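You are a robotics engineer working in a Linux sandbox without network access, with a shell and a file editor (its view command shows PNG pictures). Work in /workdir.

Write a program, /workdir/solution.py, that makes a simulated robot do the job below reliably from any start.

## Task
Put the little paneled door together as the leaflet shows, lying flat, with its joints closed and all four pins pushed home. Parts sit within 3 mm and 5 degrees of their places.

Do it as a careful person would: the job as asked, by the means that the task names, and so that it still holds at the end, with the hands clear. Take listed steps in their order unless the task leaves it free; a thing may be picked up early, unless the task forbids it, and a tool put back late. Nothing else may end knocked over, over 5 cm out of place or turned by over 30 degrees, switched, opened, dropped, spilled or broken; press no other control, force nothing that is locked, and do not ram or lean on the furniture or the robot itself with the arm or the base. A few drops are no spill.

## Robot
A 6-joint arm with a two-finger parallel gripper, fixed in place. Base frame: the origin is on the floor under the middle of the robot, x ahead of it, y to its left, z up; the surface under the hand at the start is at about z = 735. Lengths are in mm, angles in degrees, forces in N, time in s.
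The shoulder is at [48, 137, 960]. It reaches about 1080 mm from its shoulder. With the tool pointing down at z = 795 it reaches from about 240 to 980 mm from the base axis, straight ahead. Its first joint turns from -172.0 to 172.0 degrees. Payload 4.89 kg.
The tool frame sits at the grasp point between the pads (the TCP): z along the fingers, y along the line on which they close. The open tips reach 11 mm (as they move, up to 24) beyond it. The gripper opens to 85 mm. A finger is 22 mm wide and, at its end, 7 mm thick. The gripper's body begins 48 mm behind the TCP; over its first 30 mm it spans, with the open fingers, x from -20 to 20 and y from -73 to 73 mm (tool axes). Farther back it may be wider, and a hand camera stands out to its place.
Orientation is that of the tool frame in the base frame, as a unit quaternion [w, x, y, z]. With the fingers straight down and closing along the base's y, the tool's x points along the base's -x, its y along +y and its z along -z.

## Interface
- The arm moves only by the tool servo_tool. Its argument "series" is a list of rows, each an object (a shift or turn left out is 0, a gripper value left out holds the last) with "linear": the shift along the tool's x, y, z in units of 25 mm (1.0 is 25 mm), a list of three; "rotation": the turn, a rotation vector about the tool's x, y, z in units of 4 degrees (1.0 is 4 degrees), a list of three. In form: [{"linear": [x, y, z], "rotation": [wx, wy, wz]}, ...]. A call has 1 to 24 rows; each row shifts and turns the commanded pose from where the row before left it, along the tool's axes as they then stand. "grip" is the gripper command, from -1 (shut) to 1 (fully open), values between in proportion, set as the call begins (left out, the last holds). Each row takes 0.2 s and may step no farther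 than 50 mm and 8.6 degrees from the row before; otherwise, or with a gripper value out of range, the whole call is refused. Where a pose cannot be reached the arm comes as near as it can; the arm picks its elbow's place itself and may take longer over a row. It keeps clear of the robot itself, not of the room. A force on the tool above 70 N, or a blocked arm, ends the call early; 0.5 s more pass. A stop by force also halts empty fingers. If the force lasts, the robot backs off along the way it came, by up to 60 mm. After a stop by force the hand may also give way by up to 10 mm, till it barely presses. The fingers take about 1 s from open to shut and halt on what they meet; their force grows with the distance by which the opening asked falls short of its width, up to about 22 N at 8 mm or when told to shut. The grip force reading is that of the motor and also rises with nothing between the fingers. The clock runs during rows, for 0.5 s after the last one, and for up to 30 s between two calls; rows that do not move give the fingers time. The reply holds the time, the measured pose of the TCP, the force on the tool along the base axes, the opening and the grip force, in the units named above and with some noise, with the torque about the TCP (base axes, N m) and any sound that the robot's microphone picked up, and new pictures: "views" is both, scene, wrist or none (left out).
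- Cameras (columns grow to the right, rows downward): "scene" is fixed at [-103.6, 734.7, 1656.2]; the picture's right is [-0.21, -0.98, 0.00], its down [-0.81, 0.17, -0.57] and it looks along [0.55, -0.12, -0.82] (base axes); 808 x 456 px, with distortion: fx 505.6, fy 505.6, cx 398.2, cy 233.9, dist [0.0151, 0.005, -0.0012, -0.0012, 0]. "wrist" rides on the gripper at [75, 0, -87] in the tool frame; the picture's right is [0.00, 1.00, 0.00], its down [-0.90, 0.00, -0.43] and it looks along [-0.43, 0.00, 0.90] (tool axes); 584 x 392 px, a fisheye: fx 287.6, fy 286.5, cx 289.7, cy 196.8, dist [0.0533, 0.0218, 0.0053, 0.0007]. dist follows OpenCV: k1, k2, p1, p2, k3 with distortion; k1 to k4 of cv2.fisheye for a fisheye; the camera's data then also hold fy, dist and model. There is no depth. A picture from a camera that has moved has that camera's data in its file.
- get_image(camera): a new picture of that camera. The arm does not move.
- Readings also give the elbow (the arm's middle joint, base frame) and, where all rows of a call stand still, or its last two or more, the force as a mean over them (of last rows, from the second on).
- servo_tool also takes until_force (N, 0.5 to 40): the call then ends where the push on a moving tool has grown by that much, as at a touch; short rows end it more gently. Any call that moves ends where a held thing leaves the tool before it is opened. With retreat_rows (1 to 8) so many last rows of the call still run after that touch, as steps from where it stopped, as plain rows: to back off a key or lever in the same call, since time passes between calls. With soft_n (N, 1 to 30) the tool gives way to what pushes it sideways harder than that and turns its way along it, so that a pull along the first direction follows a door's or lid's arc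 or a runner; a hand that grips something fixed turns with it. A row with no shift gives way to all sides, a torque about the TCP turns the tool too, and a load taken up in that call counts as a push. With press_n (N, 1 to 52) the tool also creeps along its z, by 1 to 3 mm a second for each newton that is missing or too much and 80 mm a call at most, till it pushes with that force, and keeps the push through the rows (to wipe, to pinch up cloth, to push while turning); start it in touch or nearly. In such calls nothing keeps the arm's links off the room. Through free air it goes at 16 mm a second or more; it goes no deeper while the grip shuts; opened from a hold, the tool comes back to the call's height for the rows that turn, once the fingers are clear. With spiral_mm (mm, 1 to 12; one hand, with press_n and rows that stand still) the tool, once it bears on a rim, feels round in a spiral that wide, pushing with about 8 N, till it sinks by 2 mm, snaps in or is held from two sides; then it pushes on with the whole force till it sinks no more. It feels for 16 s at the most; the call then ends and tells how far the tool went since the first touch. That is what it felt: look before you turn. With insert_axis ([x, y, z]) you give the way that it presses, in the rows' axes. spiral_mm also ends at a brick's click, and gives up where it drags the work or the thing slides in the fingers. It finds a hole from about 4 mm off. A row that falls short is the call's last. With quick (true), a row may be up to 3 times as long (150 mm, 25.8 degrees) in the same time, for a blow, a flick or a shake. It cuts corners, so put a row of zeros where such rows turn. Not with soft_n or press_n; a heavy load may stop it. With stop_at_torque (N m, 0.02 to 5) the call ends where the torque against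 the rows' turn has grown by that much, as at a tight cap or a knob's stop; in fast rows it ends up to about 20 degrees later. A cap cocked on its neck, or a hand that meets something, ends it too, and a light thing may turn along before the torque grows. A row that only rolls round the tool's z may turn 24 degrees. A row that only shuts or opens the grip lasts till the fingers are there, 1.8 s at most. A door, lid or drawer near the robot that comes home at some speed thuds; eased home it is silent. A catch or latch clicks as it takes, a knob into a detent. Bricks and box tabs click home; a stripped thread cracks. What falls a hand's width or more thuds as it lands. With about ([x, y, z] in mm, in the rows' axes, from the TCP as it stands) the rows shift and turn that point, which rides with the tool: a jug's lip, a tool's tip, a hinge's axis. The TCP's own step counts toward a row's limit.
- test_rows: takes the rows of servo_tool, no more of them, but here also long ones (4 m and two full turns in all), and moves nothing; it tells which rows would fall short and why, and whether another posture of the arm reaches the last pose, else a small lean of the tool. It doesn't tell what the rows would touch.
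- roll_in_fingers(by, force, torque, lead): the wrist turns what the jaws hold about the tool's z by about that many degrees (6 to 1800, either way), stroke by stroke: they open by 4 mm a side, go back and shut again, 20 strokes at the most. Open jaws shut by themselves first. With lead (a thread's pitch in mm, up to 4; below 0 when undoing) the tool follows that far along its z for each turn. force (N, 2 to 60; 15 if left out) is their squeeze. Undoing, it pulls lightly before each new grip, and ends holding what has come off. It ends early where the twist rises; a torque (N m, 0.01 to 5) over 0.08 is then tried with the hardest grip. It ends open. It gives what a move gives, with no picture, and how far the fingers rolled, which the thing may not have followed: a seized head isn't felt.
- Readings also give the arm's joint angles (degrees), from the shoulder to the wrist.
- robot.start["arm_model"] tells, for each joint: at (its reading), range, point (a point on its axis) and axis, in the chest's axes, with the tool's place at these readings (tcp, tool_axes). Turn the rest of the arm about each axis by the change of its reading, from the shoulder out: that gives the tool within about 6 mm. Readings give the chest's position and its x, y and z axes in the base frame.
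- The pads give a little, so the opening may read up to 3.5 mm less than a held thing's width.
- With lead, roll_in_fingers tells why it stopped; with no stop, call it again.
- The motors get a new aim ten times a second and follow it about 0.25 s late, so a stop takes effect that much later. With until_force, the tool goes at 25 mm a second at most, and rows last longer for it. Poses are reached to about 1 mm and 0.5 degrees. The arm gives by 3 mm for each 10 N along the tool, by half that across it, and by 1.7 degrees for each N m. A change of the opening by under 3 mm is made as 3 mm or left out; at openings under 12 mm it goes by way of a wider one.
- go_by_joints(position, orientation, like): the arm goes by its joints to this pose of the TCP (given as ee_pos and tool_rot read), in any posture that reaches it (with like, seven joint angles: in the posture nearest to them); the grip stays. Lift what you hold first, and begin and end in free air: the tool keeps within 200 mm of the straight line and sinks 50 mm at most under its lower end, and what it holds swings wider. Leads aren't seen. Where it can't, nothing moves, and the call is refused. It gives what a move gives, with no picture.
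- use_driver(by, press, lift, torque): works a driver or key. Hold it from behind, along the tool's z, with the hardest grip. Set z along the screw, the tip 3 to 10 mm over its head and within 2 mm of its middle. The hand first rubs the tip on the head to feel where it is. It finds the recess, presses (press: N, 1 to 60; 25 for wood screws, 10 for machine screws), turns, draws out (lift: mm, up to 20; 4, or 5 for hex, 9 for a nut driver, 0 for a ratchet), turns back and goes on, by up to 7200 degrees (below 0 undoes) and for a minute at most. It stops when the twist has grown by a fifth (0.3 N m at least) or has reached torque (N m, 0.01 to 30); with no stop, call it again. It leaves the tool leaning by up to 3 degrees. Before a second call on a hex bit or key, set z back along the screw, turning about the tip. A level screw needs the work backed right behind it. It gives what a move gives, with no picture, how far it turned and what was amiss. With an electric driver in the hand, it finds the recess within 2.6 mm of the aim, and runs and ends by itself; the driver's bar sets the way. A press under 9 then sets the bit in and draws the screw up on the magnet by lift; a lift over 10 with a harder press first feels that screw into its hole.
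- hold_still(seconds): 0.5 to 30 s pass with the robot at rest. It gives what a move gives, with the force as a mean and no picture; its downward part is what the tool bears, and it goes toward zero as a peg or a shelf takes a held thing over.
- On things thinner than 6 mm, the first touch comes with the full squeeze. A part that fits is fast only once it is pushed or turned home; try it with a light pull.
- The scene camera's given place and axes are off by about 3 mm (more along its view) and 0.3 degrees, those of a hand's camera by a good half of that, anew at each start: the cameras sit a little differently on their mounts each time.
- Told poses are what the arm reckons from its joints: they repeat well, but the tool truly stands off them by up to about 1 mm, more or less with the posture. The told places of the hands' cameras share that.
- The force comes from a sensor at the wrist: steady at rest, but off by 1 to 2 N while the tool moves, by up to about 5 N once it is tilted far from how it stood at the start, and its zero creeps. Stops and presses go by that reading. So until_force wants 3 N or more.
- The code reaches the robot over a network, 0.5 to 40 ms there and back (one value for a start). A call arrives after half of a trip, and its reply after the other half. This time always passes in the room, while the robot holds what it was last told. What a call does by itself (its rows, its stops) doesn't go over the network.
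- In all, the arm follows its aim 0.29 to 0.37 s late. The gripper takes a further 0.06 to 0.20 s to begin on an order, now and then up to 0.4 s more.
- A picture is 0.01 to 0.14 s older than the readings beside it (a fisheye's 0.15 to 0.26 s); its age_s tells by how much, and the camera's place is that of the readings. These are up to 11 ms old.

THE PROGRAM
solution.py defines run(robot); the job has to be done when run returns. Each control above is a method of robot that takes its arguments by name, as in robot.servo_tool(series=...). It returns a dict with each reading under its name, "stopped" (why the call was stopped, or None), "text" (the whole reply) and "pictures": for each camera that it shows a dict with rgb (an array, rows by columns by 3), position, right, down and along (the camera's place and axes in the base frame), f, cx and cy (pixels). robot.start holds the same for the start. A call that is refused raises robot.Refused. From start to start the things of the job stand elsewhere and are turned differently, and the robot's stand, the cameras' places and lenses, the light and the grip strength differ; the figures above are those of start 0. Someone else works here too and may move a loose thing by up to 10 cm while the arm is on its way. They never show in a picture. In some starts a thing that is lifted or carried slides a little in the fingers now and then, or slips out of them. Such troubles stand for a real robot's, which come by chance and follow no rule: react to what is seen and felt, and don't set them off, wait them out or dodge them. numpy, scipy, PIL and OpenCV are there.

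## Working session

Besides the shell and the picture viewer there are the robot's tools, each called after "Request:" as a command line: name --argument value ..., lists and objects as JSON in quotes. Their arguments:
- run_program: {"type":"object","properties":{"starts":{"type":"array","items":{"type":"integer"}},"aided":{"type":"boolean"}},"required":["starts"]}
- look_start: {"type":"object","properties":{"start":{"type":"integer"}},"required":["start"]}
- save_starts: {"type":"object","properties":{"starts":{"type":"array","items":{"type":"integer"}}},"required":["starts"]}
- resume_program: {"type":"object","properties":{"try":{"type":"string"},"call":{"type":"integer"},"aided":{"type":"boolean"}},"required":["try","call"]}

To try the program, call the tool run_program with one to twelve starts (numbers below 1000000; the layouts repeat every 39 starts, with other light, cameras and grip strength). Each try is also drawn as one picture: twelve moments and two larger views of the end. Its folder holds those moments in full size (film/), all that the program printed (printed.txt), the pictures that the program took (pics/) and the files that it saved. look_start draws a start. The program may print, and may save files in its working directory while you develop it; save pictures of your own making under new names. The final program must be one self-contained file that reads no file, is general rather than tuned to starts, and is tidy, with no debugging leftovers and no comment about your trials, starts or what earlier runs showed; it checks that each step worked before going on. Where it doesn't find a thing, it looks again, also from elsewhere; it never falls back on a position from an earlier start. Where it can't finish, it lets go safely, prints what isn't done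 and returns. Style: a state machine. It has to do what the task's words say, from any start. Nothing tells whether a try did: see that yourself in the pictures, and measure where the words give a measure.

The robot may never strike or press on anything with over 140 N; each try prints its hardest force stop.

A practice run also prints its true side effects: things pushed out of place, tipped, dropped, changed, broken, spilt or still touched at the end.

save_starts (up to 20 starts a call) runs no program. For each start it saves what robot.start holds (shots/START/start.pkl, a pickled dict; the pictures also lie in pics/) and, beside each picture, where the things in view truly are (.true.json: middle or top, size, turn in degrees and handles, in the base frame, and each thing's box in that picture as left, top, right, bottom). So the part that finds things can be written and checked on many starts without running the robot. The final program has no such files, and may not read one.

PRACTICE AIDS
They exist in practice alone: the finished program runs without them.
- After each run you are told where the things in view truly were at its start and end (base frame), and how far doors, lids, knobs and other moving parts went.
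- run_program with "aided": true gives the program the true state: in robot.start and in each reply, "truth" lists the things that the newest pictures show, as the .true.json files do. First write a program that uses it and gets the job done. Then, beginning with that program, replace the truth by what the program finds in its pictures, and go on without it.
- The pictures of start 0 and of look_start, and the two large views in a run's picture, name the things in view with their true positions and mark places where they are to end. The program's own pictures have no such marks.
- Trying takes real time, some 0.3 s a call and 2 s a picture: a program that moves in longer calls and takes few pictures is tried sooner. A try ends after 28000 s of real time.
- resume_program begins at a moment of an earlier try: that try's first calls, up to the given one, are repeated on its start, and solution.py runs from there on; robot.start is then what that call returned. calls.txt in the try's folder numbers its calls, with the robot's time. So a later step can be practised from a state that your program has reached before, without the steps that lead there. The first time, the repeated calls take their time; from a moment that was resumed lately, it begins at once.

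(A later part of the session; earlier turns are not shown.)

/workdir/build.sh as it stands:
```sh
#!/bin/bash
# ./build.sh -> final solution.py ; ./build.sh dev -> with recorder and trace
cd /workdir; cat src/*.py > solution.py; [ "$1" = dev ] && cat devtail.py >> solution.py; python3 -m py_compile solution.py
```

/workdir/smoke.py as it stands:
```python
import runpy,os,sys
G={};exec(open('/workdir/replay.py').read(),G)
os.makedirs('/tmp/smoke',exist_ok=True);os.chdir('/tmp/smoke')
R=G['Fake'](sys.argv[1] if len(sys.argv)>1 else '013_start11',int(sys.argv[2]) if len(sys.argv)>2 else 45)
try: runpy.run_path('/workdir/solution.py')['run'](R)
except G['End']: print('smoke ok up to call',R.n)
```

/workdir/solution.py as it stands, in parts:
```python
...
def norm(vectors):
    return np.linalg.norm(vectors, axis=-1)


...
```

```bash
cd /workdir && export OMP_NUM_THREADS=1 OPENBLAS_NUM_THREADS=1 && diff -r src src_bak_060 && ./build.sh && cp solution.py final_061.py && wc -l solution.py && awk 'length>120' solution.py | wc -l && grep -n -i -E "open\(|pickle|truth|debug|trace" solution.py; python3 smoke.py 060_start321 40 2>&1 | tail -15
```

```text
2379 solution.py
0
smoke ok up to call 40
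```

```bash
cd /workdir && sed -n 1,60p solution.py && grep -n -i -E "start [0-9]|trial|earlier run|batch|TODO|XXX" solution.py; grep -n "print(" solution.py
```

```text
"""Puts the paneled door together in the order of its leaflet.

Lengths are in mm, angles in degrees, forces in N.  The door's frame sits under the middle of
the hinge stile: x along the stile, y towards the batten behind it, z up from the bench.
"""
import collections
import contextlib
import enum
import functools
import itertools

import cv2
import numpy as np
from scipy.spatial import ConvexHull
from scipy.spatial.transform import Rotation


class Setback(Exception):
    """A step did not go as meant; the state machine looks again and tries anew."""


class NoVantage(Setback):
    """The hand's camera cannot get a view of a spot."""


# ----------------------------------------------------------------------------------------------
# Geometry
# ----------------------------------------------------------------------------------------------

UP = np.array([0.0, 0.0, 1.0])


def rotation(vector):
    return Rotation.from_rotvec(vector, degrees=True).as_matrix()


def rotation_vector(matrix):
    return Rotation.from_matrix(matrix).as_rotvec(degrees=True)


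def about_z(angle):
    c, s = np.cos(np.radians(angle)), np.sin(np.radians(angle))
    return np.array([[c, -s, 0.0], [s, c, 0.0], [0.0, 0.0, 1.0]])


def heading(vector):
    return np.degrees(np.arctan2(vector[1], vector[0]))


def wrap(angle, period=360.0):
    return (angle + period / 2) % period - period / 2


def norm(vectors):
    return np.linalg.norm(vectors, axis=-1)


def unit(vectors):
    return vectors / (norm(vectors)[..., None] + 1e-12)

2138:                print(f"While {state.value}: {trouble}.")
2148:                print("The door is put together.")
2150:        print("Not done:", ", ".join(self.undone()))
```

Request:
run_program --starts '[354,355,356,357,358,359,360,361,362,363,364,365]'

```text
start 354: the program ran to its end; ended at 625 s after 328 calls; force stops 0; side effects: none; picture: runs/061_start354/film.png
truly, at the start (base frame, mm): knob stile middle [325.0, 470.0, 756.0], turned 122.0 degrees; drilled end rail middle [296.0, 696.0, 746.0], turned -141.0 degrees; drilled end rail middle [658.0, 412.0, 746.0], turned 133.0 degrees; double-grooved rail middle [585.0, 467.0, 746.0], turned 159.0 degrees; raised panel middle [204.0, 839.0, 746.0], turned -152.0 degrees; raised panel middle [449.0, 536.0, 746.0], turned 130.0 degrees; walnut pin middle [346.0, 762.0, 751.0], turned 27.0 degrees; walnut pin middle [257.0, 638.0, 751.0], turned 42.0 degrees; walnut pin middle [39.0, 753.0, 751.0], turned -151.0 degrees; walnut pin middle [62.0, 778.0, 751.0], turned 86.0 degrees; pin holder middle [162.0, 710.0, 750.0], turned -51.0 degrees; hinge stile middle [472.0, 682.0, 746.0], turned -51.0 degrees
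truly, at the end (base frame, mm): knob stile middle [372.0, 600.0, 756.0], turned 129.0 degrees; drilled end rail middle [478.0, 571.0, 746.0], turned 129.0 degrees; drilled end rail middle [366.0, 711.0, 746.0], turned -51.0 degrees; double-grooved rail middle [422.0, 641.0, 746.0], turned 129.0 degrees; raised panel middle [394.0, 677.0, 746.0], turned 129.0 degrees; raised panel middle [451.0, 606.0, 746.0], turned 129.0 degrees; walnut pin middle [525.0, 608.0, 753.0], turned 2.0 degrees; walnut pin middle [413.0, 749.0, 753.0], turned 14.0 degrees; walnut pin middle [432.0, 533.0, 753.0], turned 172.0 degrees; walnut pin middle [319.0, 674.0, 753.0], turned 50.0 degrees; hinge stile middle [473.0, 682.0, 746.0], turned -51.0 degrees; pin holder middle [162.0, 710.0, 750.0], turned -52.0 degrees; leaflet middle [556.0, 848.0, 868.0], turned -53.0 degrees
truly, parts that move: brown mailer right inner wall turns from 90 (shut) to 0 (open) degrees: -0 at the start, -0 to -0 on the way, -0 at the end; brown mailer right wall top turns from 90 (shut) to 0 (open) degrees: -0 at the start, -0 to -0 on the way, -0 at the end; brown mailer right front ear turns from 90 (shut) to 0 (open) degrees: -0 at the start, -0 to -0 on the way, -0 at the end; brown mailer right lid wing turns from 90 (shut) to 0 (open) degrees: 0 at the start, 0 to 0 on the way, 0 at the end; brown mailer right back ear turns from 90 (shut) to 0 (open) degrees: 0 at the start, 0 to 0 on the way, 0 at the end; brown mailer right outer wall turns from 90 (shut) to 0 (open) degrees: -0 at the start, -0 to -0 on the way, -0 at the end
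The door is put together.

start 355: the program ran to its end; ended at 636 s after 325 calls; force stops 0; side effects: none; picture: runs/061_start355/film.png
truly, at the start (base frame, mm): knob stile middle [381.0, 398.0, 756.0], turned -37.0 degrees; drilled end rail middle [421.0, 604.0, 746.0], turned 31.0 degrees; drilled end rail middle [733.0, 326.0, 746.0], turned 132.0 degrees; double-grooved rail middle [673.0, 361.0, 746.0], turned -51.0 degrees; raised panel middle [216.0, 639.0, 746.0], turned -63.0 degrees; raised panel middle [535.0, 236.0, 746.0], turned 24.0 degrees; walnut pin middle [505.0, 719.0, 751.0], turned -9.0 degrees; walnut pin middle [567.0, 467.0, 751.0], turned 131.0 degrees; walnut pin middle [629.0, 428.0, 751.0], turned -119.0 degrees; walnut pin middle [543.0, 446.0, 751.0], turned -46.0 degrees; pin holder middle [303.0, 569.0, 750.0], turned -51.0 degrees; hinge stile middle [613.0, 540.0, 746.0], turned -51.0 degrees
truly, at the end (base frame, mm): knob stile middle [512.0, 459.0, 756.0], turned 128.0 degrees; drilled end rail middle [508.0, 570.0, 746.0], turned -52.0 degrees; drilled end rail middle [619.0, 429.0, 746.0], turned 129.0 degrees; double-grooved rail middle [564.0, 499.0, 746.0], turned -52.0 degrees; raised panel middle [536.0, 535.0, 746.0], turned -51.0 degrees; raised panel middle [592.0, 465.0, 746.0], turned 129.0 degrees; walnut pin middle [666.0, 466.0, 753.0], turned -16.0 degrees; walnut pin middle [554.0, 607.0, 753.0], turned 148.0 degrees; walnut pin middle [572.0, 391.0, 753.0], turned -102.0 degrees; walnut pin middle [460.0, 533.0, 753.0], turned -44.0 degrees; hinge stile middle [614.0, 540.0, 746.0], turned -51.0 degrees; pin holder middle [303.0, 568.0, 750.0], turned -51.0 degrees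; leaflet middle [706.0, 743.0, 868.0], turned -53.0 degrees
truly, parts that move: brown mailer right inner wall turns from 90 (shut) to 0 (open) degrees: -0 at the start, -0 to -0 on the way, -0 at the end; brown mailer right wall top turns from 90 (shut) to 0 (open) degrees: -0 at the start, -0 to -0 on the way, -0 at the end; brown mailer right front ear turns from 90 (shut) to 0 (open) degrees: -0 at the start, -0 to -0 on the way, -0 at the end; brown mailer right lid wing turns from 90 (shut) to 0 (open) degrees: 0 at the start, 0 to 0 on the way, 0 at the end; brown mailer right back ear turns from 90 (shut) to 0 (open) degrees: 0 at the start, 0 to 0 on the way, 0 at the end
The door is put together.

start 356: the program ran to its end; ended at 612 s after 313 calls; force stops 0; side effects: none; picture: runs/061_start356/film.png
truly, at the start (base frame, mm): knob stile middle [246.0, 524.0, 756.0], turned -67.0 degrees; drilled end rail middle [278.0, 783.0, 746.0], turned 160.0 degrees; drilled end rail middle [554.0, 406.0, 746.0], turned 130.0 degrees; double-grooved rail middle [415.0, 550.0, 746.0], turned -140.0 degrees; raised panel middle [209.0, 916.0, 746.0], turned 95.0 degrees; raised panel middle [415.0, 412.0, 746.0], turned -175.0 degrees; walnut pin middle [325.0, 672.0, 751.0], turned -112.0 degrees; walnut pin middle [84.0, 757.0, 751.0], turned 11.0 degrees; walnut pin middle [280.0, 671.0, 751.0], turned 147.0 degrees; walnut pin middle [111.0, 811.0, 751.0], turned 32.0 degrees; turned spacer middle [546.0, 187.0, 755.0], turned -51.0 degrees; large drill bushing middle [631.0, 230.0, 757.0], turned -51.0 degrees; medium drill bushing middle [652.0, 274.0, 757.0], turned -51.0 degrees; turned spacer middle [580.0, 121.0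, 755.0], turned -51.0 degrees; small drill bushing middle [657.0, 197.0, 757.0], turned -51.0 degrees; small drill bushing middle [679.0, 241.0, 757.0], turned -51.0 degrees
truly, at the end (base frame, mm): knob stile middle [336.0, 565.0, 756.0], turned 128.0 degrees; drilled end rail middle [331.0, 676.0, 746.0], turned -51.0 degrees; drilled end rail middle [443.0, 535.0, 746.0], turned 129.0 degrees; double-grooved rail middle [387.0, 606.0, 746.0], turned 129.0 degrees; raised panel middle [358.0, 641.0, 746.0], turned 129.0 degrees; raised panel middle [415.0, 571.0, 746.0], turned 128.0 degrees; walnut pin middle [490.0, 573.0, 753.0], turned -114.0 degrees; walnut pin middle [283.0, 639.0, 753.0], turned -25.0 degrees; walnut pin middle [377.0, 714.0, 753.0], turned 118.0 degrees; walnut pin middle [396.0, 497.0, 753.0], turned -4.0 degrees; hinge stile middle [437.0, 646.0, 746.0], turned -51.0 degrees; pin holder middle [126.0, 674.0, 750.0], turned -52.0 degrees; leaflet middle [547.0, 794.0, 868.0], turned -46.0 degrees
truly, parts that move: brown mailer right inner wall turns from 90 (shut) to 0 (open) degrees: -0 at the start, -0 to -0 on the way, -0 at the end; brown mailer right wall top turns from 90 (shut) to 0 (open) degrees: -0 at the start, -0 to -0 on the way, -0 at the end; brown mailer right front ear turns from 90 (shut) to 0 (open) degrees: -0 at the start, -0 to -0 on the way, -0 at the end; brown mailer right lid wing turns from 90 (shut) to 0 (open) degrees: 0 at the start, 0 to 0 on the way, 0 at the end; brown mailer right outer wall turns from 90 (shut) to 0 (open) degrees: -0 at the start, -0 to -0 on the way, -0 at the end; brown mailer right back ear turns from 90 (shut) to 0 (open) degrees: 0 at the start, 0 to 0 on the way, 0 at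 the end
The door is put together.

start 357: the program ran to its end; ended at 755 s after 371 calls; force stops 0; side effects: none; picture: runs/061_start357/film.png
truly, at the start (base frame, mm): knob stile middle [635.0, -185.0, 756.0], turned 120.0 degrees; drilled end rail middle [604.0, 124.0, 746.0], turned -32.0 degrees; drilled end rail middle [811.0, -325.0, 746.0], turned 168.0 degrees; double-grooved rail middle [953.0, -155.0, 746.0], turned 32.0 degrees; raised panel middle [694.0, 278.0, 746.0], turned -95.0 degrees; raised panel middle [763.0, -111.0, 746.0], turned 145.0 degrees; walnut pin middle [527.0, 261.0, 751.0], turned 86.0 degrees; walnut pin middle [427.0, 135.0, 751.0], turned 94.0 degrees; walnut pin middle [690.0, 106.0, 751.0], turned -130.0 degrees; walnut pin middle [609.0, -24.0, 751.0], turned -39.0 degrees; pin holder middle [480.0, 38.0, 750.0], turned -51.0 degrees; hinge stile middle [790.0, 10.0, 746.0], turned -51.0 degrees; cherry sample middle [395.0, 290.0, 743.0], turned -55.0 degrees
truly, at the end (base frame, mm): knob stile middle [689.0, -71.0, 756.0], turned 128.0 degrees; drilled end rail middle [684.0, 40.0, 746.0], turned -52.0 degrees; drilled end rail middle [796.0, -101.0, 746.0], turned 128.0 degrees; double-grooved rail middle [740.0, -30.0, 746.0], turned 128.0 degrees; raised panel middle [712.0, 4.0, 746.0], turned -52.0 degrees; raised panel middle [768.0, -66.0, 746.0], turned 128.0 degrees; walnut pin middle [748.0, -138.0, 753.0], turned 20.0 degrees; walnut pin middle [637.0, 3.0, 753.0], turned 132.0 degrees; walnut pin middle [731.0, 77.0, 753.0], turned -84.0 degrees; walnut pin middle [843.0, -64.0, 753.0], turned -85.0 degrees; hinge stile middle [791.0, 10.0, 746.0], turned -52.0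 degrees; pin holder middle [480.0, 37.0, 750.0], turned -52.0 degrees; leaflet middle [952.0, 97.0, 868.0], turned -53.0 degrees
truly, parts that move: brown mailer right inner wall turns from 90 (shut) to 0 (open) degrees: -0 at the start, -0 to -0 on the way, -0 at the end; brown mailer right wall top turns from 90 (shut) to 0 (open) degrees: -0 at the start, -0 to -0 on the way, -0 at the end; brown mailer right lid wing turns from 90 (shut) to 0 (open) degrees: 0 at the start, 0 to 0 on the way, 0 at the end; brown mailer right outer wall turns from 90 (shut) to 0 (open) degrees: -0 at the start, -0 to -0 on the way, -0 at the end; brown mailer right back ear turns from 90 (shut) to 0 (open) degrees: 0 at the start, 0 to 0 on the way, 0 at the end
While fitting the three rails: a move ended early (stopped in row 8: the held thing left the tool; the commanded pose is now the measured one).
While sliding in the two panels: a move ended early (stopped in row 20: the held thing left the tool; the commanded pose is now the measured one).
The door is put together.

start 358: the program ran to its end; ended at 513 s after 272 calls; force stops 0; side effects: none; picture: runs/061_start358/film.png
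truly, at the start (base frame, mm): knob stile middle [455.0, 510.0, 756.0], turned -140.0 degrees; drilled end rail middle [461.0, 692.0, 746.0], turned -45.0 degrees; drilled end rail middle [784.0, 320.0, 746.0], turned -113.0 degrees; double-grooved rail middle [569.0, 434.0, 746.0], turned -101.0 degrees; raised panel middle [363.0, 750.0, 746.0], turned 28.0 degrees; raised panel middle [675.0, 252.0, 746.0], turned -140.0 degrees; walnut pin middle [467.0, 762.0, 751.0], turned 133.0 degrees; walnut pin middle [406.0, 558.0, 751.0], turned 114.0 degrees; walnut pin middle [463.0, 331.0, 751.0], turned -27.0 degrees; walnut pin middle [284.0, 566.0, 751.0], turned -39.0 degrees; turned spacer middle [759.0, 116.0, 755.0], turned -51.0 degrees; turned spacer middle [792.0, 51.0, 755.0], turned -51.0 degrees; large drill bushing middle [843.0, 159.0, 757.0], turned -51.0 degrees
truly, at the end (base frame, mm): knob stile middle [548.0, 495.0, 756.0], turned 129.0 degrees; drilled end rail middle [543.0, 606.0, 746.0], turned -52.0 degrees; drilled end rail middle [655.0, 465.0, 746.0], turned 129.0 degrees; double-grooved rail middle [599.0, 535.0, 746.0], turned -51.0 degrees; raised panel middle [571.0, 571.0, 746.0], turned -51.0 degrees; raised panel middle [627.0, 500.0, 746.0], turned -51.0 degrees; walnut pin middle [589.0, 643.0, 753.0], turned 111.0 degrees; walnut pin middle [495.0, 568.0, 753.0], turned 108.0 degrees; walnut pin middle [701.0, 502.0, 753.0], turned -19.0 degrees; walnut pin middle [608.0, 428.0, 753.0], turned -61.0 degrees; hinge stile middle [650.0, 576.0, 746.0], turned -51.0 degrees; pin holder middle [339.0, 604.0, 750.0], turned -51.0 degrees; leaflet middle [749.0, 702.0, 868.0], turned -45.0 degrees
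truly, parts that move: brown mailer right inner wall turns from 90 (shut) to 0 (open) degrees: -0 at the start, -0 to -0 on the way, -0 at the end; brown mailer right wall top turns from 90 (shut) to 0 (open) degrees: -0 at the start, -0 to -0 on the way, -0 at the end; brown mailer right outer wall turns from 90 (shut) to 0 (open) degrees: -0 at the start, -0 to -0 on the way, -0 at the end; brown mailer right front ear turns from 90 (shut) to 0 (open) degrees: -0 at the start, -0 to -0 on the way, -0 at the end
The door is put together.

start 359: the program ran to its end; ended at 997 s after 455 calls; force stops 0; side effects: none; picture: runs/061_start359/film.png
truly, at the start (base frame, mm): knob stile middle [492.0, 506.0, 756.0], turned -128.0 degrees; drilled end rail middle [334.0, 843.0, 746.0], turned 59.0 degrees; drilled end rail middle [614.0, 311.0, 746.0], turned -51.0 degrees; double-grooved rail middle [636.0, 470.0, 746.0], turned -57.0 degrees; raised panel middle [385.0, 684.0, 746.0], turned -72.0 degrees; raised panel middle [509.0, 375.0, 746.0], turned -24.0 degrees; walnut pin middle [291.0, 630.0, 751.0], turned 44.0 degrees; walnut pin middle [388.0, 964.0, 751.0], turned -71.0 degrees; walnut pin middle [238.0, 786.0, 751.0], turned -151.0 degrees; walnut pin middle [198.0, 615.0, 751.0], turned -77.0 degrees; turned spacer middle [652.0, 222.0, 755.0], turned -51.0 degrees; turned spacer middle [686.0, 157.0, 755.0], turned -51.0 degrees; large drill bushing middle [737.0, 265.0, 757.0], turned -51.0 degrees; small drill bushing middle [763.0, 233.0, 757.0], turned -51.0 degrees; bushing holder middle [767.0, 263.0, 748.0], turned -51.0 degrees; medium drill bushing middle [758.0, 309.0, 757.0], turned -51.0 degrees
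truly, at the end (base frame, mm): knob stile middle [442.0, 600.0, 756.0], turned 129.0 degrees; drilled end rail middle [437.0, 711.0, 746.0], turned -51.0 degrees; drilled end rail middle [549.0, 571.0, 746.0], turned 129.0 degrees; double-grooved rail middle [493.0, 641.0, 746.0], turned -51.0 degrees; raised panel middle [521.0, 606.0, 746.0], turned -51.0 degrees; raised panel middle [465.0, 676.0, 746.0], turned -51.0 degrees; walnut pin middle [596.0, 608.0, 753.0], turned 23.0 degrees; walnut pin middle [484.0, 749.0, 753.0], turned -92.0 degrees; walnut pin middle [390.0, 673.0, 753.0], turned 172.0 degrees; walnut pin middle [502.0, 533.0, 753.0], turned -98.0 degrees; hinge stile middle [544.0, 682.0, 746.0], turned -51.0 degrees; pin holder middle [233.0, 710.0, 750.0], turned -51.0 degrees; leaflet middle [638.0, 818.0, 868.0], turned -47.0 degrees
truly, parts that move: brown mailer right inner wall turns from 90 (shut) to 0 (open) degrees: -0 at the start, -0 to -0 on the way, -0 at the end; brown mailer right lid wing turns from 90 (shut) to 0 (open) degrees: 0 at the start, 0 to 0 on the way, 0 at the end; brown mailer right wall top turns from 90 (shut) to 0 (open) degrees: -0 at the start, -0 to -0 on the way, -0 at the end; brown mailer right outer wall turns from 90 (shut) to 0 (open) degrees: -0 at the start, -0 to -0 on the way, -0 at the end; brown mailer right front ear turns from 90 (shut) to 0 (open) degrees: -0 at the start, -0 to -0 on the way, -0 at the end
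While fitting the three rails: the fingers meet something on their way down.
While finding the parts: the panel is not to be seen.
The door is put together.

start 360: the program ran to its end; ended at 594 s after 312 calls; force stops 0; side effects: none; picture: runs/061_start360/film.png
truly, at the start (base frame, mm): knob stile middle [370.0, 510.0, 756.0], turned 123.0 degrees; drilled end rail middle [490.0, 843.0, 746.0], turned -46.0 degrees; drilled end rail middle [745.0, 416.0, 746.0], turned -45.0 degrees; double-grooved rail middle [567.0, 547.0, 746.0], turned -143.0 degrees; raised panel middle [315.0, 863.0, 746.0], turned 41.0 degrees; raised panel middle [563.0, 400.0, 746.0], turned -65.0 degrees; walnut pin middle [187.0, 699.0, 751.0], turned 160.0 degrees; walnut pin middle [391.0, 391.0, 751.0], turned 56.0 degrees; walnut pin middle [445.0, 602.0, 751.0], turned -176.0 degrees; walnut pin middle [523.0, 778.0, 751.0], turned -70.0 degrees; turned spacer middle [688.0, 187.0, 755.0], turned -51.0 degrees; large drill bushing middle [772.0, 230.0, 757.0], turned -51.0 degrees; turned spacer middle [721.0, 121.0, 755.0], turned -51.0 degrees; medium drill bushing middle [794.0, 274.0, 757.0], turned -51.0 degrees; small drill bushing middle [799.0, 197.0, 757.0], turned -51.0 degrees; small drill bushing middle [820.0, 241.0, 757.0], turned -52.0 degrees
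truly, at the end (base frame, mm): knob stile middle [477.0, 565.0, 756.0], turned 128.0 degrees; drilled end rail middle [472.0, 676.0, 746.0], turned -51.0 degrees; drilled end rail middle [584.0, 535.0, 746.0], turned 129.0 degrees; double-grooved rail middle [528.0, 606.0, 746.0], turned -51.0 degrees; raised panel middle [500.0, 641.0, 746.0], turned -51.0 degrees; raised panel middle [556.0, 571.0, 746.0], turned -51.0 degrees; walnut pin middle [425.0, 638.0, 753.0], turned 93.0 degrees; walnut pin middle [537.0, 497.0, 753.0], turned 65.0 degrees; walnut pin middle [519.0, 714.0, 753.0], turned -174.0 degrees; walnut pin middle [631.0, 573.0, 753.0], turned -76.0 degrees; hinge stile middle [579.0, 647.0, 746.0], turned -52.0 degrees; pin holder middle [268.0, 675.0, 750.0], turned -52.0 degrees; leaflet middle [750.0, 741.0, 868.0], turned -48.0 degrees
truly, parts that move: brown mailer right inner wall turns from 90 (shut) to 0 (open) degrees: -0 at the start, -0 to -0 on the way, -0 at the end; brown mailer right wall top turns from 90 (shut) to 0 (open) degrees: -0 at the start, -0 to -0 on the way, -0 at the end; brown mailer right lid wing turns from 90 (shut) to 0 (open) degrees: 0 at the start, 0 to 0 on the way, 0 at the end; brown mailer right back ear turns from 90 (shut) to 0 (open) degrees: 0 at the start, 0 to 0 on the way, 0 at the end; brown mailer right front ear turns from 90 (shut) to 0 (open) degrees: -0 at the start, -0 to -0 on the way, -0 at the end; brown mailer right outer wall turns from 90 (shut) to 0 (open) degrees: -0 at the start, -0 to -0 on the way, -0 at the end
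While fitting the three rails: the fingers do not get hold of the end rail.
The door is put together.

start 361: the program ran to its end; ended at 607 s after 321 calls; force stops 0; side effects: none; picture: runs/061_start361/film.png
truly, at the start (base frame, mm): knob stile middle [461.0, 436.0, 756.0], turned 14.0 degrees; drilled end rail middle [328.0, 768.0, 746.0], turned 132.0 degrees; drilled end rail middle [568.0, 287.0, 746.0], turned -52.0 degrees; double-grooved rail middle [341.0, 508.0, 746.0], turned -43.0 degrees; raised panel middle [422.0, 901.0, 746.0], turned 71.0 degrees; raised panel middle [662.0, 422.0, 746.0], turned -94.0 degrees; walnut pin middle [110.0, 722.0, 751.0], turned -178.0 degrees; walnut pin middle [364.0, 599.0, 751.0], turned -76.0 degrees; walnut pin middle [438.0, 599.0, 751.0], turned 46.0 degrees; walnut pin middle [214.0, 571.0, 751.0], turned 169.0 degrees; hinge stile middle [507.0, 646.0, 746.0], turned -51.0 degrees; turned spacer middle [617.0, 187.0, 755.0], turned -51.0 degrees
truly, at the end (base frame, mm): knob stile middle [407.0, 565.0, 756.0], turned 129.0 degrees; drilled end rail middle [401.0, 676.0, 746.0], turned -51.0 degrees; drilled end rail middle [513.0, 536.0, 746.0], turned 129.0 degrees; double-grooved rail middle [457.0, 606.0, 746.0], turned -51.0 degrees; raised panel middle [429.0, 642.0, 746.0], turned 129.0 degrees; raised panel middle [486.0, 571.0, 746.0], turned -52.0 degrees; walnut pin middle [466.0, 498.0, 753.0], turned 145.0 degrees; walnut pin middle [448.0, 714.0, 753.0], turned -88.0 degrees; walnut pin middle [354.0, 638.0, 753.0], turned 32.0 degrees; walnut pin middle [560.0, 573.0, 753.0], turned 148.0 degrees; hinge stile middle [508.0, 647.0, 746.0], turned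 -51.0 degrees; pin holder middle [197.0, 674.0, 750.0], turned -51.0 degrees; leaflet middle [676.0, 712.0, 868.0], turned -51.0 degrees
truly, parts that move: brown mailer right inner wall turns from 90 (shut) to 0 (open) degrees: -0 at the start, -0 to -0 on the way, -0 at the end; brown mailer right wall top turns from 90 (shut) to 0 (open) degrees: -0 at the start, -0 to -0 on the way, -0 at the end; brown mailer right outer wall turns from 90 (shut) to 0 (open) degrees: -0 at the start, -0 to -0 on the way, -0 at the end; brown mailer right front ear turns from 90 (shut) to 0 (open) degrees: -0 at the start, -0 to -0 on the way, -0 at the end; brown mailer right back ear turns from 90 (shut) to 0 (open) degrees: 0 at the start, 0 to 0 on the way, 0 at the end
The door is put together.

start 362: the program ran to its end; ended at 741 s after 370 calls; force stops 0; side effects: none; picture: runs/061_start362/film.png
truly, at the start (base frame, mm): knob stile middle [418.0, 423.0, 756.0], turned 120.0 degrees; drilled end rail middle [443.0, 659.0, 746.0], turned -45.0 degrees; drilled end rail middle [667.0, 268.0, 746.0], turned 131.0 degrees; double-grooved rail middle [538.0, 512.0, 746.0], turned 76.0 degrees; raised panel middle [518.0, 838.0, 746.0], turned 59.0 degrees; raised panel middle [582.0, 326.0, 746.0], turned -34.0 degrees; walnut pin middle [242.0, 743.0, 751.0], turned 51.0 degrees; walnut pin middle [460.0, 580.0, 751.0], turned 167.0 degrees; walnut pin middle [403.0, 695.0, 751.0], turned -118.0 degrees; walnut pin middle [391.0, 805.0, 751.0], turned -155.0 degrees; turned spacer middle [723.0, 152.0, 755.0], turned -51.0 degrees; turned spacer middle [756.0, 86.0, 755.0], turned -51.0 degrees; large drill bushing middle [808.0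, 195.0, 757.0], turned -51.0 degrees; small drill bushing middle [834.0, 162.0, 757.0], turned -51.0 degrees; medium drill bushing middle [829.0, 239.0, 757.0], turned -51.0 degrees; bushing holder middle [838.0, 192.0, 748.0], turned -51.0 degrees
truly, at the end (base frame, mm): knob stile middle [512.0, 531.0, 756.0], turned 128.0 degrees; drilled end rail middle [619.0, 501.0, 746.0], turned 129.0 degrees; drilled end rail middle [507.0, 642.0, 746.0], turned -52.0 degrees; double-grooved rail middle [563.0, 571.0, 746.0], turned 129.0 degrees; raised panel middle [536.0, 607.0, 746.0], turned 128.0 degrees; raised panel middle [592.0, 537.0, 746.0], turned -51.0 degrees; walnut pin middle [572.0, 463.0, 753.0], turned 28.0 degrees; walnut pin middle [554.0, 679.0, 753.0], turned -57.0 degrees; walnut pin middle [666.0, 538.0, 753.0], turned -139.0 degrees; walnut pin middle [460.0, 604.0, 753.0], turned -176.0 degrees; hinge stile middle [614.0, 612.0, 746.0], turned -51.0 degrees; pin holder middle [303.0, 639.0, 750.0], turned -51.0 degrees; leaflet middle [784.0, 671.0, 868.0], turned -44.0 degrees
truly, parts that move: brown mailer right inner wall turns from 90 (shut) to 0 (open) degrees: -0 at the start, -0 to -0 on the way, -0 at the end; brown mailer right wall top turns from 90 (shut) to 0 (open) degrees: -0 at the start, -0 to -0 on the way, -0 at the end; brown mailer right lid wing turns from 90 (shut) to 0 (open) degrees: 0 at the start, 0 to 0 on the way, 0 at the end; brown mailer right back ear turns from 90 (shut) to 0 (open) degrees: 0 at the start, 0 to 0 on the way, 0 at the end; brown mailer right outer wall turns from 90 (shut) to 0 (open) degrees: -0 at the start, -0 to -0 on the way, -0 at the end
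While fitting the three rails: the fingers meet something on their way down.
While fitting the three rails: a move ended early (stopped in row 12: the held thing left the tool; the commanded pose is now the measured one).
While pinning the knob side: a move ended early (stopped in row 4: the held thing left the tool; the commanded pose is now the measured one).
The door is put together.

start 363: the program ran to its end; ended at 580 s after 301 calls; force stops 0; side effects: none; picture: runs/061_start363/film.png
truly, at the start (base frame, mm): knob stile middle [467.0, 603.0, 756.0], turned 83.0 degrees; drilled end rail middle [424.0, 799.0, 746.0], turned -33.0 degrees; drilled end rail middle [697.0, 558.0, 746.0], turned 137.0 degrees; double-grooved rail middle [724.0, 396.0, 746.0], turned 127.0 degrees; raised panel middle [394.0, 964.0, 746.0], turned 138.0 degrees; raised panel middle [559.0, 424.0, 746.0], turned 177.0 degrees; walnut pin middle [418.0, 416.0, 751.0], turned 59.0 degrees; walnut pin middle [372.0, 858.0, 751.0], turned -35.0 degrees; walnut pin middle [226.0, 798.0, 751.0], turned -124.0 degrees; walnut pin middle [313.0, 964.0, 751.0], turned 33.0 degrees; pin holder middle [268.0, 745.0, 750.0], turned -51.0 degrees
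truly, at the end (base frame, mm): knob stile middle [478.0, 635.0, 756.0], turned 129.0 degrees; drilled end rail middle [472.0, 747.0, 746.0], turned -51.0 degrees; drilled end rail middle [584.0, 606.0, 746.0], turned 129.0 degrees; double-grooved rail middle [528.0, 676.0, 746.0], turned 129.0 degrees; raised panel middle [501.0, 712.0, 746.0], turned 129.0 degrees; raised panel middle [557.0, 642.0, 746.0], turned 129.0 degrees; walnut pin middle [631.0, 643.0, 753.0], turned 68.0 degrees; walnut pin middle [519.0, 784.0, 753.0], turned -65.0 degrees; walnut pin middle [426.0, 709.0, 753.0], turned 166.0 degrees; walnut pin middle [538.0, 568.0, 753.0], turned -4.0 degrees; hinge stile middle [579.0, 717.0, 746.0], turned -51.0 degrees; pin holder middle [268.0, 745.0, 750.0], turned -51.0 degrees; leaflet middle [739.0, 845.0, 868.0], turned -51.0 degrees
truly, parts that move: brown mailer right inner wall turns from 90 (shut) to 0 (open) degrees: -0 at the start, -0 to -0 on the way, -0 at the end; brown mailer right wall top turns from 90 (shut) to 0 (open) degrees: -0 at the start, -0 to -0 on the way, -0 at the end; brown mailer right lid wing turns from 90 (shut) to 0 (open) degrees: 0 at the start, 0 to 0 on the way, 0 at the end; brown mailer right outer wall turns from 90 (shut) to 0 (open) degrees: -0 at the start, -0 to -0 on the way, -0 at the end; brown mailer right back ear turns from 90 (shut) to 0 (open) degrees: 0 at the start, 0 to 0 on the way, 0 at the end
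While fitting the three rails: the fingers do not get hold of the end rail.
The door is put together.

start 364: the program ran to its end; ended at 575 s after 299 calls; force stops 0; side effects: none; picture: runs/061_start364/film.png
truly, at the start (base frame, mm): knob stile middle [440.0, 532.0, 756.0], turned -138.0 degrees; drilled end rail middle [424.0, 740.0, 746.0], turned -35.0 degrees; drilled end rail middle [649.0, 412.0, 746.0], turned 60.0 degrees; double-grooved rail middle [511.0, 466.0, 746.0], turned 151.0 degrees; raised panel middle [257.0, 830.0, 746.0], turned -11.0 degrees; raised panel middle [546.0, 310.0, 746.0], turned 117.0 degrees; walnut pin middle [343.0, 578.0, 751.0], turned -101.0 degrees; walnut pin middle [405.0, 623.0, 751.0], turned -1.0 degrees; walnut pin middle [299.0, 612.0, 751.0], turned -155.0 degrees; walnut pin middle [319.0, 724.0, 751.0], turned -48.0 degrees; turned spacer middle [688.0, 187.0, 755.0], turned -51.0 degrees; turned spacer middle [721.0, 121.0, 755.0], turned -51.0 degrees; large drill bushing middle [772.0, 230.0, 757.0], turned -51.0 degrees; small drill bushing middle [799.0, 197.0, 757.0], turned -51.0 degrees; medium drill bushing middle [794.0, 274.0, 757.0], turned -51.0 degrees; bushing holder middle [803.0, 227.0, 748.0], turned -51.0 degrees
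truly, at the end (base frame, mm): knob stile middle [477.0, 565.0, 756.0], turned 129.0 degrees; drilled end rail middle [472.0, 677.0, 746.0], turned -51.0 degrees; drilled end rail middle [584.0, 536.0, 746.0], turned 129.0 degrees; double-grooved rail middle [528.0, 606.0, 746.0], turned 129.0 degrees; raised panel middle [501.0, 642.0, 746.0], turned -51.0 degrees; raised panel middle [557.0, 571.0, 746.0], turned 129.0 degrees; walnut pin middle [631.0, 573.0, 753.0], turned -107.0 degrees; walnut pin middle [536.0, 498.0, 753.0], turned 3.0 degrees; walnut pin middle [425.0, 639.0, 753.0], turned 138.0 degrees; walnut pin middle [519.0, 714.0, 753.0], turned -68.0 degrees; hinge stile middle [579.0, 647.0, 746.0], turned -51.0 degrees; pin holder middle [268.0, 675.0, 750.0], turned -51.0 degrees; leaflet middle [699.0, 793.0, 868.0], turned -52.0 degrees
truly, parts that move: brown mailer right inner wall turns from 90 (shut) to 0 (open) degrees: -0 at the start, -0 to -0 on the way, -0 at the end; brown mailer right wall top turns from 90 (shut) to 0 (open) degrees: -0 at the start, -0 to -0 on the way, -0 at the end; brown mailer right outer wall turns from 90 (shut) to 0 (open) degrees: -0 at the start, -0 to -0 on the way, -0 at the end; brown mailer right back ear turns from 90 (shut) to 0 (open) degrees: 0 at the start, 0 to 0 on the way, 0 at the end
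The door is put together.

start 365: the program ran to its end; ended at 794 s after 400 calls; force stops 0; side effects: none; picture: runs/061_start365/film.png
truly, at the start (base frame, mm): knob stile middle [574.0, 420.0, 756.0], turned -154.0 degrees; drilled end rail middle [491.0, 887.0, 746.0], turned -59.0 degrees; drilled end rail middle [844.0, 305.0, 746.0], turned 139.0 degrees; double-grooved rail middle [766.0, 421.0, 746.0], turned -76.0 degrees; raised panel middle [506.0, 701.0, 746.0], turned -174.0 degrees; raised panel middle [716.0, 230.0, 746.0], turned -44.0 degrees; walnut pin middle [380.0, 493.0, 751.0], turned -113.0 degrees; walnut pin middle [421.0, 767.0, 751.0], turned 48.0 degrees; walnut pin middle [328.0, 740.0, 751.0], turned -4.0 degrees; walnut pin middle [387.0, 731.0, 751.0], turned 151.0 degrees; pin holder middle [374.0, 639.0, 750.0], turned -51.0 degrees; hinge stile middle [684.0, 611.0, 746.0], turned -51.0 degrees
truly, at the end (base frame, mm): knob stile middle [583.0, 530.0, 756.0], turned 129.0 degrees; drilled end rail middle [578.0, 641.0, 746.0], turned -51.0 degrees; drilled end rail middle [690.0, 500.0, 746.0], turned 129.0 degrees; double-grooved rail middle [634.0, 571.0, 746.0], turned -51.0 degrees; raised panel middle [607.0, 607.0, 746.0], turned 129.0 degrees; raised panel middle [663.0, 536.0, 746.0], turned -51.0 degrees; walnut pin middle [737.0, 538.0, 753.0], turned -111.0 degrees; walnut pin middle [643.0, 463.0, 753.0], turned -175.0 degrees; walnut pin middle [530.0, 604.0, 753.0], turned -26.0 degrees; walnut pin middle [625.0, 679.0, 753.0], turned 129.0 degrees; hinge stile middle [685.0, 611.0, 746.0], turned -51.0 degrees; pin holder middle [375.0, 640.0, 750.0], turned -51.0 degrees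; leaflet middle [804.0, 732.0, 868.0], turned -52.0 degrees
truly, parts that move: brown mailer right inner wall turns from 90 (shut) to 0 (open) degrees: -0 at the start, -0 to -0 on the way, -0 at the end; brown mailer right wall top turns from 90 (shut) to 0 (open) degrees: -0 at the start, -0 to -0 on the way, -0 at the end; brown mailer right back ear turns from 90 (shut) to 0 (open) degrees: 0 at the start, 0 to 0 on the way, 0 at the end; brown mailer right lid wing turns from 90 (shut) to 0 (open) degrees: 0 at the start, 0 to 0 on the way, 0 at the end; brown mailer right outer wall turns from 90 (shut) to 0 (open) degrees: -0 at the start, -0 to -0 on the way, -0 at the end
While fitting the three rails: a move ended early (stopped in row 4: the held thing left the tool; the commanded pose is now the measured one).
While pinning the hinge side: a move ended early (stopped in row 4: the held thing left the tool; the commanded pose is now the measured one).
While pinning the hinge side: a move ended early (stopped in row 11: the held thing left the tool; the commanded pose is now the measured one).
The door is put together.
```

```bash
cd /workdir && cat > check061.py <<'EOF'
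import numpy as np
# true end poses as reported: hinge, knob, three rails, two panels (x, y, turn), four pins (x, y, z)
E = {
354: dict(h=(473,682,-51),k=(372,600,129),r=[(478,571,129),(366,711,-51),(422,641,129)],p=[(394,677,129),(451,606,129)],n=[(525,608),(413,749),(432,533),(319,674)]),
355: dict(h=(614,540,-51),k=(512,459,128),r=[(508,570,-52),(619,429,129),(564,499,-52)],p=[(536,535,-51),(592,465,129)],n=[(666,466),(554,607),(572,391),(460,533)]),
356: dict(h=(437,646,-51),k=(336,565,128),r=[(331,676,-51),(443,535,129),(387,606,129)],p=[(358,641,129),(415,571,128)],n=[(490,573),(283,639),(377,714),(396,497)]),
357: dict(h=(791,10,-52),k=(689,-71,128),r=[(684,40,-52),(796,-101,128),(740,-30,128)],p=[(712,4,-52),(768,-66,128)],n=[(748,-138),(637,3),(731,77),(843,-64)]),
358: dict(h=(650,576,-51),k=(548,495,129),r=[(543,606,-52),(655,465,129),(599,535,-51)],p=[(571,571,-51),(627,500,-51)],n=[(589,643),(495,568),(701,502),(608,428)]),
359: dict(h=(544,682,-51),k=(442,600,129),r=[(437,711,-51),(549,571,129),(493,641,-51)],p=[(521,606,-51),(465,676,-51)],n=[(596,608),(484,749),(390,673),(502,533)]),
360: dict(h=(579,647,-52),k=(477,565,128),r=[(472,676,-51),(584,535,129),(528,606,-51)],p=[(500,641,-51),(556,571,-51)],n=[(425,638),(537,497),(519,714),(631,573)]),
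361: dict(h=(508,647,-51),k=(407,565,129),r=[(401,676,-51),(513,536,129),(457,606,-51)],p=[(429,642,129),(486,571,-52)],n=[(466,498),(448,714),(354,638),(560,573)]),
362: dict(h=(614,612,-51),k=(512,531,128),r=[(619,501,129),(507,642,-52),(563,571,129)],p=[(536,607,128),(592,537,-51)],n=[(572,463),(554,679),(666,538),(460,604)]),
363: dict(h=(579,717,-51),k=(478,635,129),r=[(472,747,-51),(584,606,129),(528,676,129)],p=[(501,712,129),(557,642,129)],n=[(631,643),(519,784),(426,709),(538,568)]),
364: dict(h=(579,647,-51),k=(477,565,129),r=[(472,677,-51),(584,536,129),(528,606,129)],p=[(501,642,-51),(557,571,129)],n=[(631,573),(536,498),(425,639),(519,714)]),
365: dict(h=(685,611,-51),k=(583,530,129),r=[(578,641,-51),(690,500,129),(634,571,-51)],p=[(607,607,129),(663,536,-51)],n=[(737,538),(643,463),(530,604),(625,679)]),
}
a = np.radians(-51.4); R = np.array([[np.cos(a), np.sin(a)], [-np.sin(a), np.cos(a)]])
for s, e in E.items():
    o = np.array(e['h'][:2]); loc = lambda p: R @ (np.array(p[:2]) - o)
    d = lambda p, T: min(np.linalg.norm(loc(p) - t) for t in np.array(T))
    errs = [d(e['k'], [(0,-130)])] + [d(p, [(-90,-65),(0,-65),(90,-65)]) for p in e['r']] + [d(p, [(-45,-65),(45,-65)]) for p in e['p']]
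    pins = [d(p, [(90,-5),(-90,-5),(90,-125),(-90,-125)]) for p in e['n']]
    ang = max(abs((p[2] - e['h'][2] + 90) % 180 - 90) for p in [e['k']] + e['r'] + e['p'])
    print(s, 'parts max %.1f mm' % max(errs), 'pins max %.1f mm' % max(pins), 'turn max', ang)
EOF
python3 check061.py; cmp solution.py final_061.py && echo same; ls runs/061_start359 | head; cat runs/061_start359/printed.txt; grep -c . runs/061_start359/calls.txt
```

```text
354 parts max 1.1 mm pins max 0.9 mm turn max 0
355 parts max 1.0 mm pins max 0.8 mm turn max 1
356 parts max 1.0 mm pins max 0.9 mm turn max 1
357 parts max 0.6 mm pins max 1.5 mm turn max 0
358 parts max 0.5 mm pins max 1.4 mm turn max 1
359 parts max 1.0 mm pins max 1.4 mm turn max 0
360 parts max 1.2 mm pins max 1.7 mm turn max 1
361 parts max 1.1 mm pins max 1.4 mm turn max 1
362 parts max 1.0 mm pins max 0.8 mm turn max 1
363 parts max 1.1 mm pins max 0.9 mm turn max 0
364 parts max 1.0 mm pins max 1.6 mm turn max 0
365 parts max 1.6 mm pins max 1.3 mm turn max 0
same
calls.txt
film
film.png
pics
printed.txt
solution.py
While fitting the three rails: the fingers meet something on their way down.
While finding the parts: the panel is not to be seen.
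The door is put together.
455
```

View /workdir/runs/061_start359/film.png

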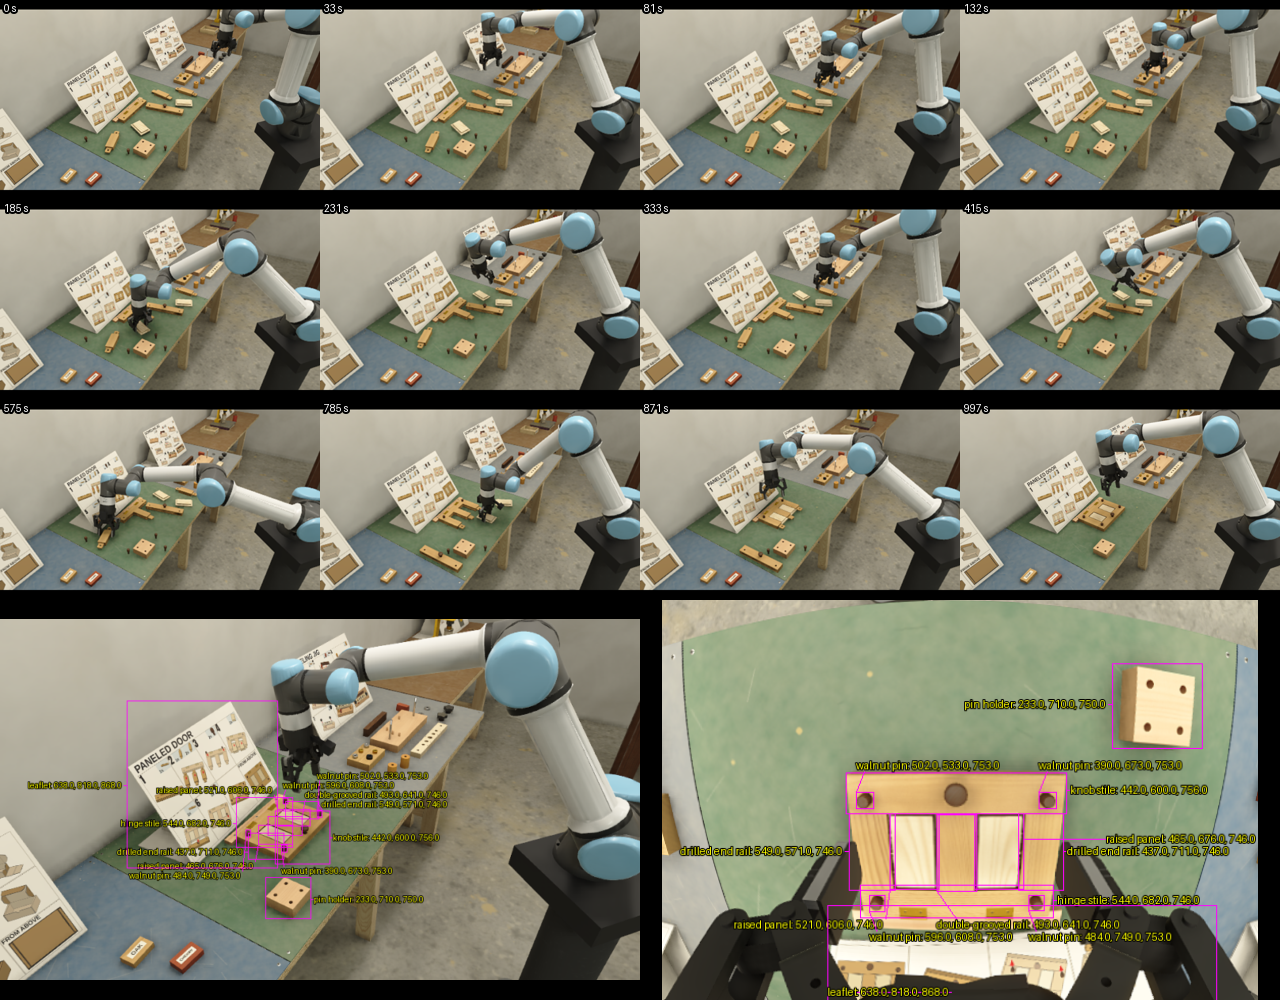

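View /workdir/runs/061_start365/film.png

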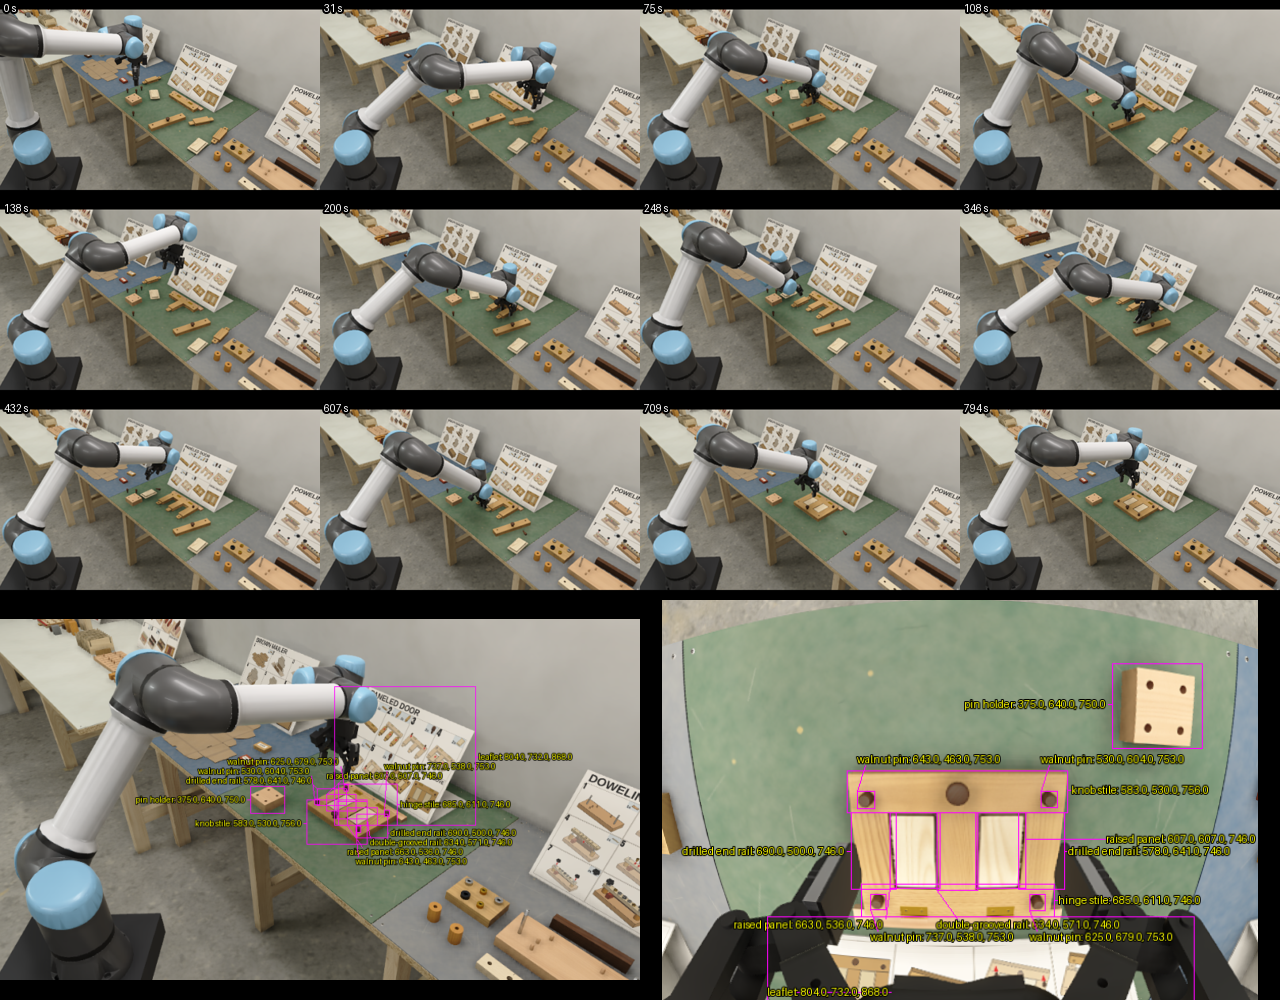

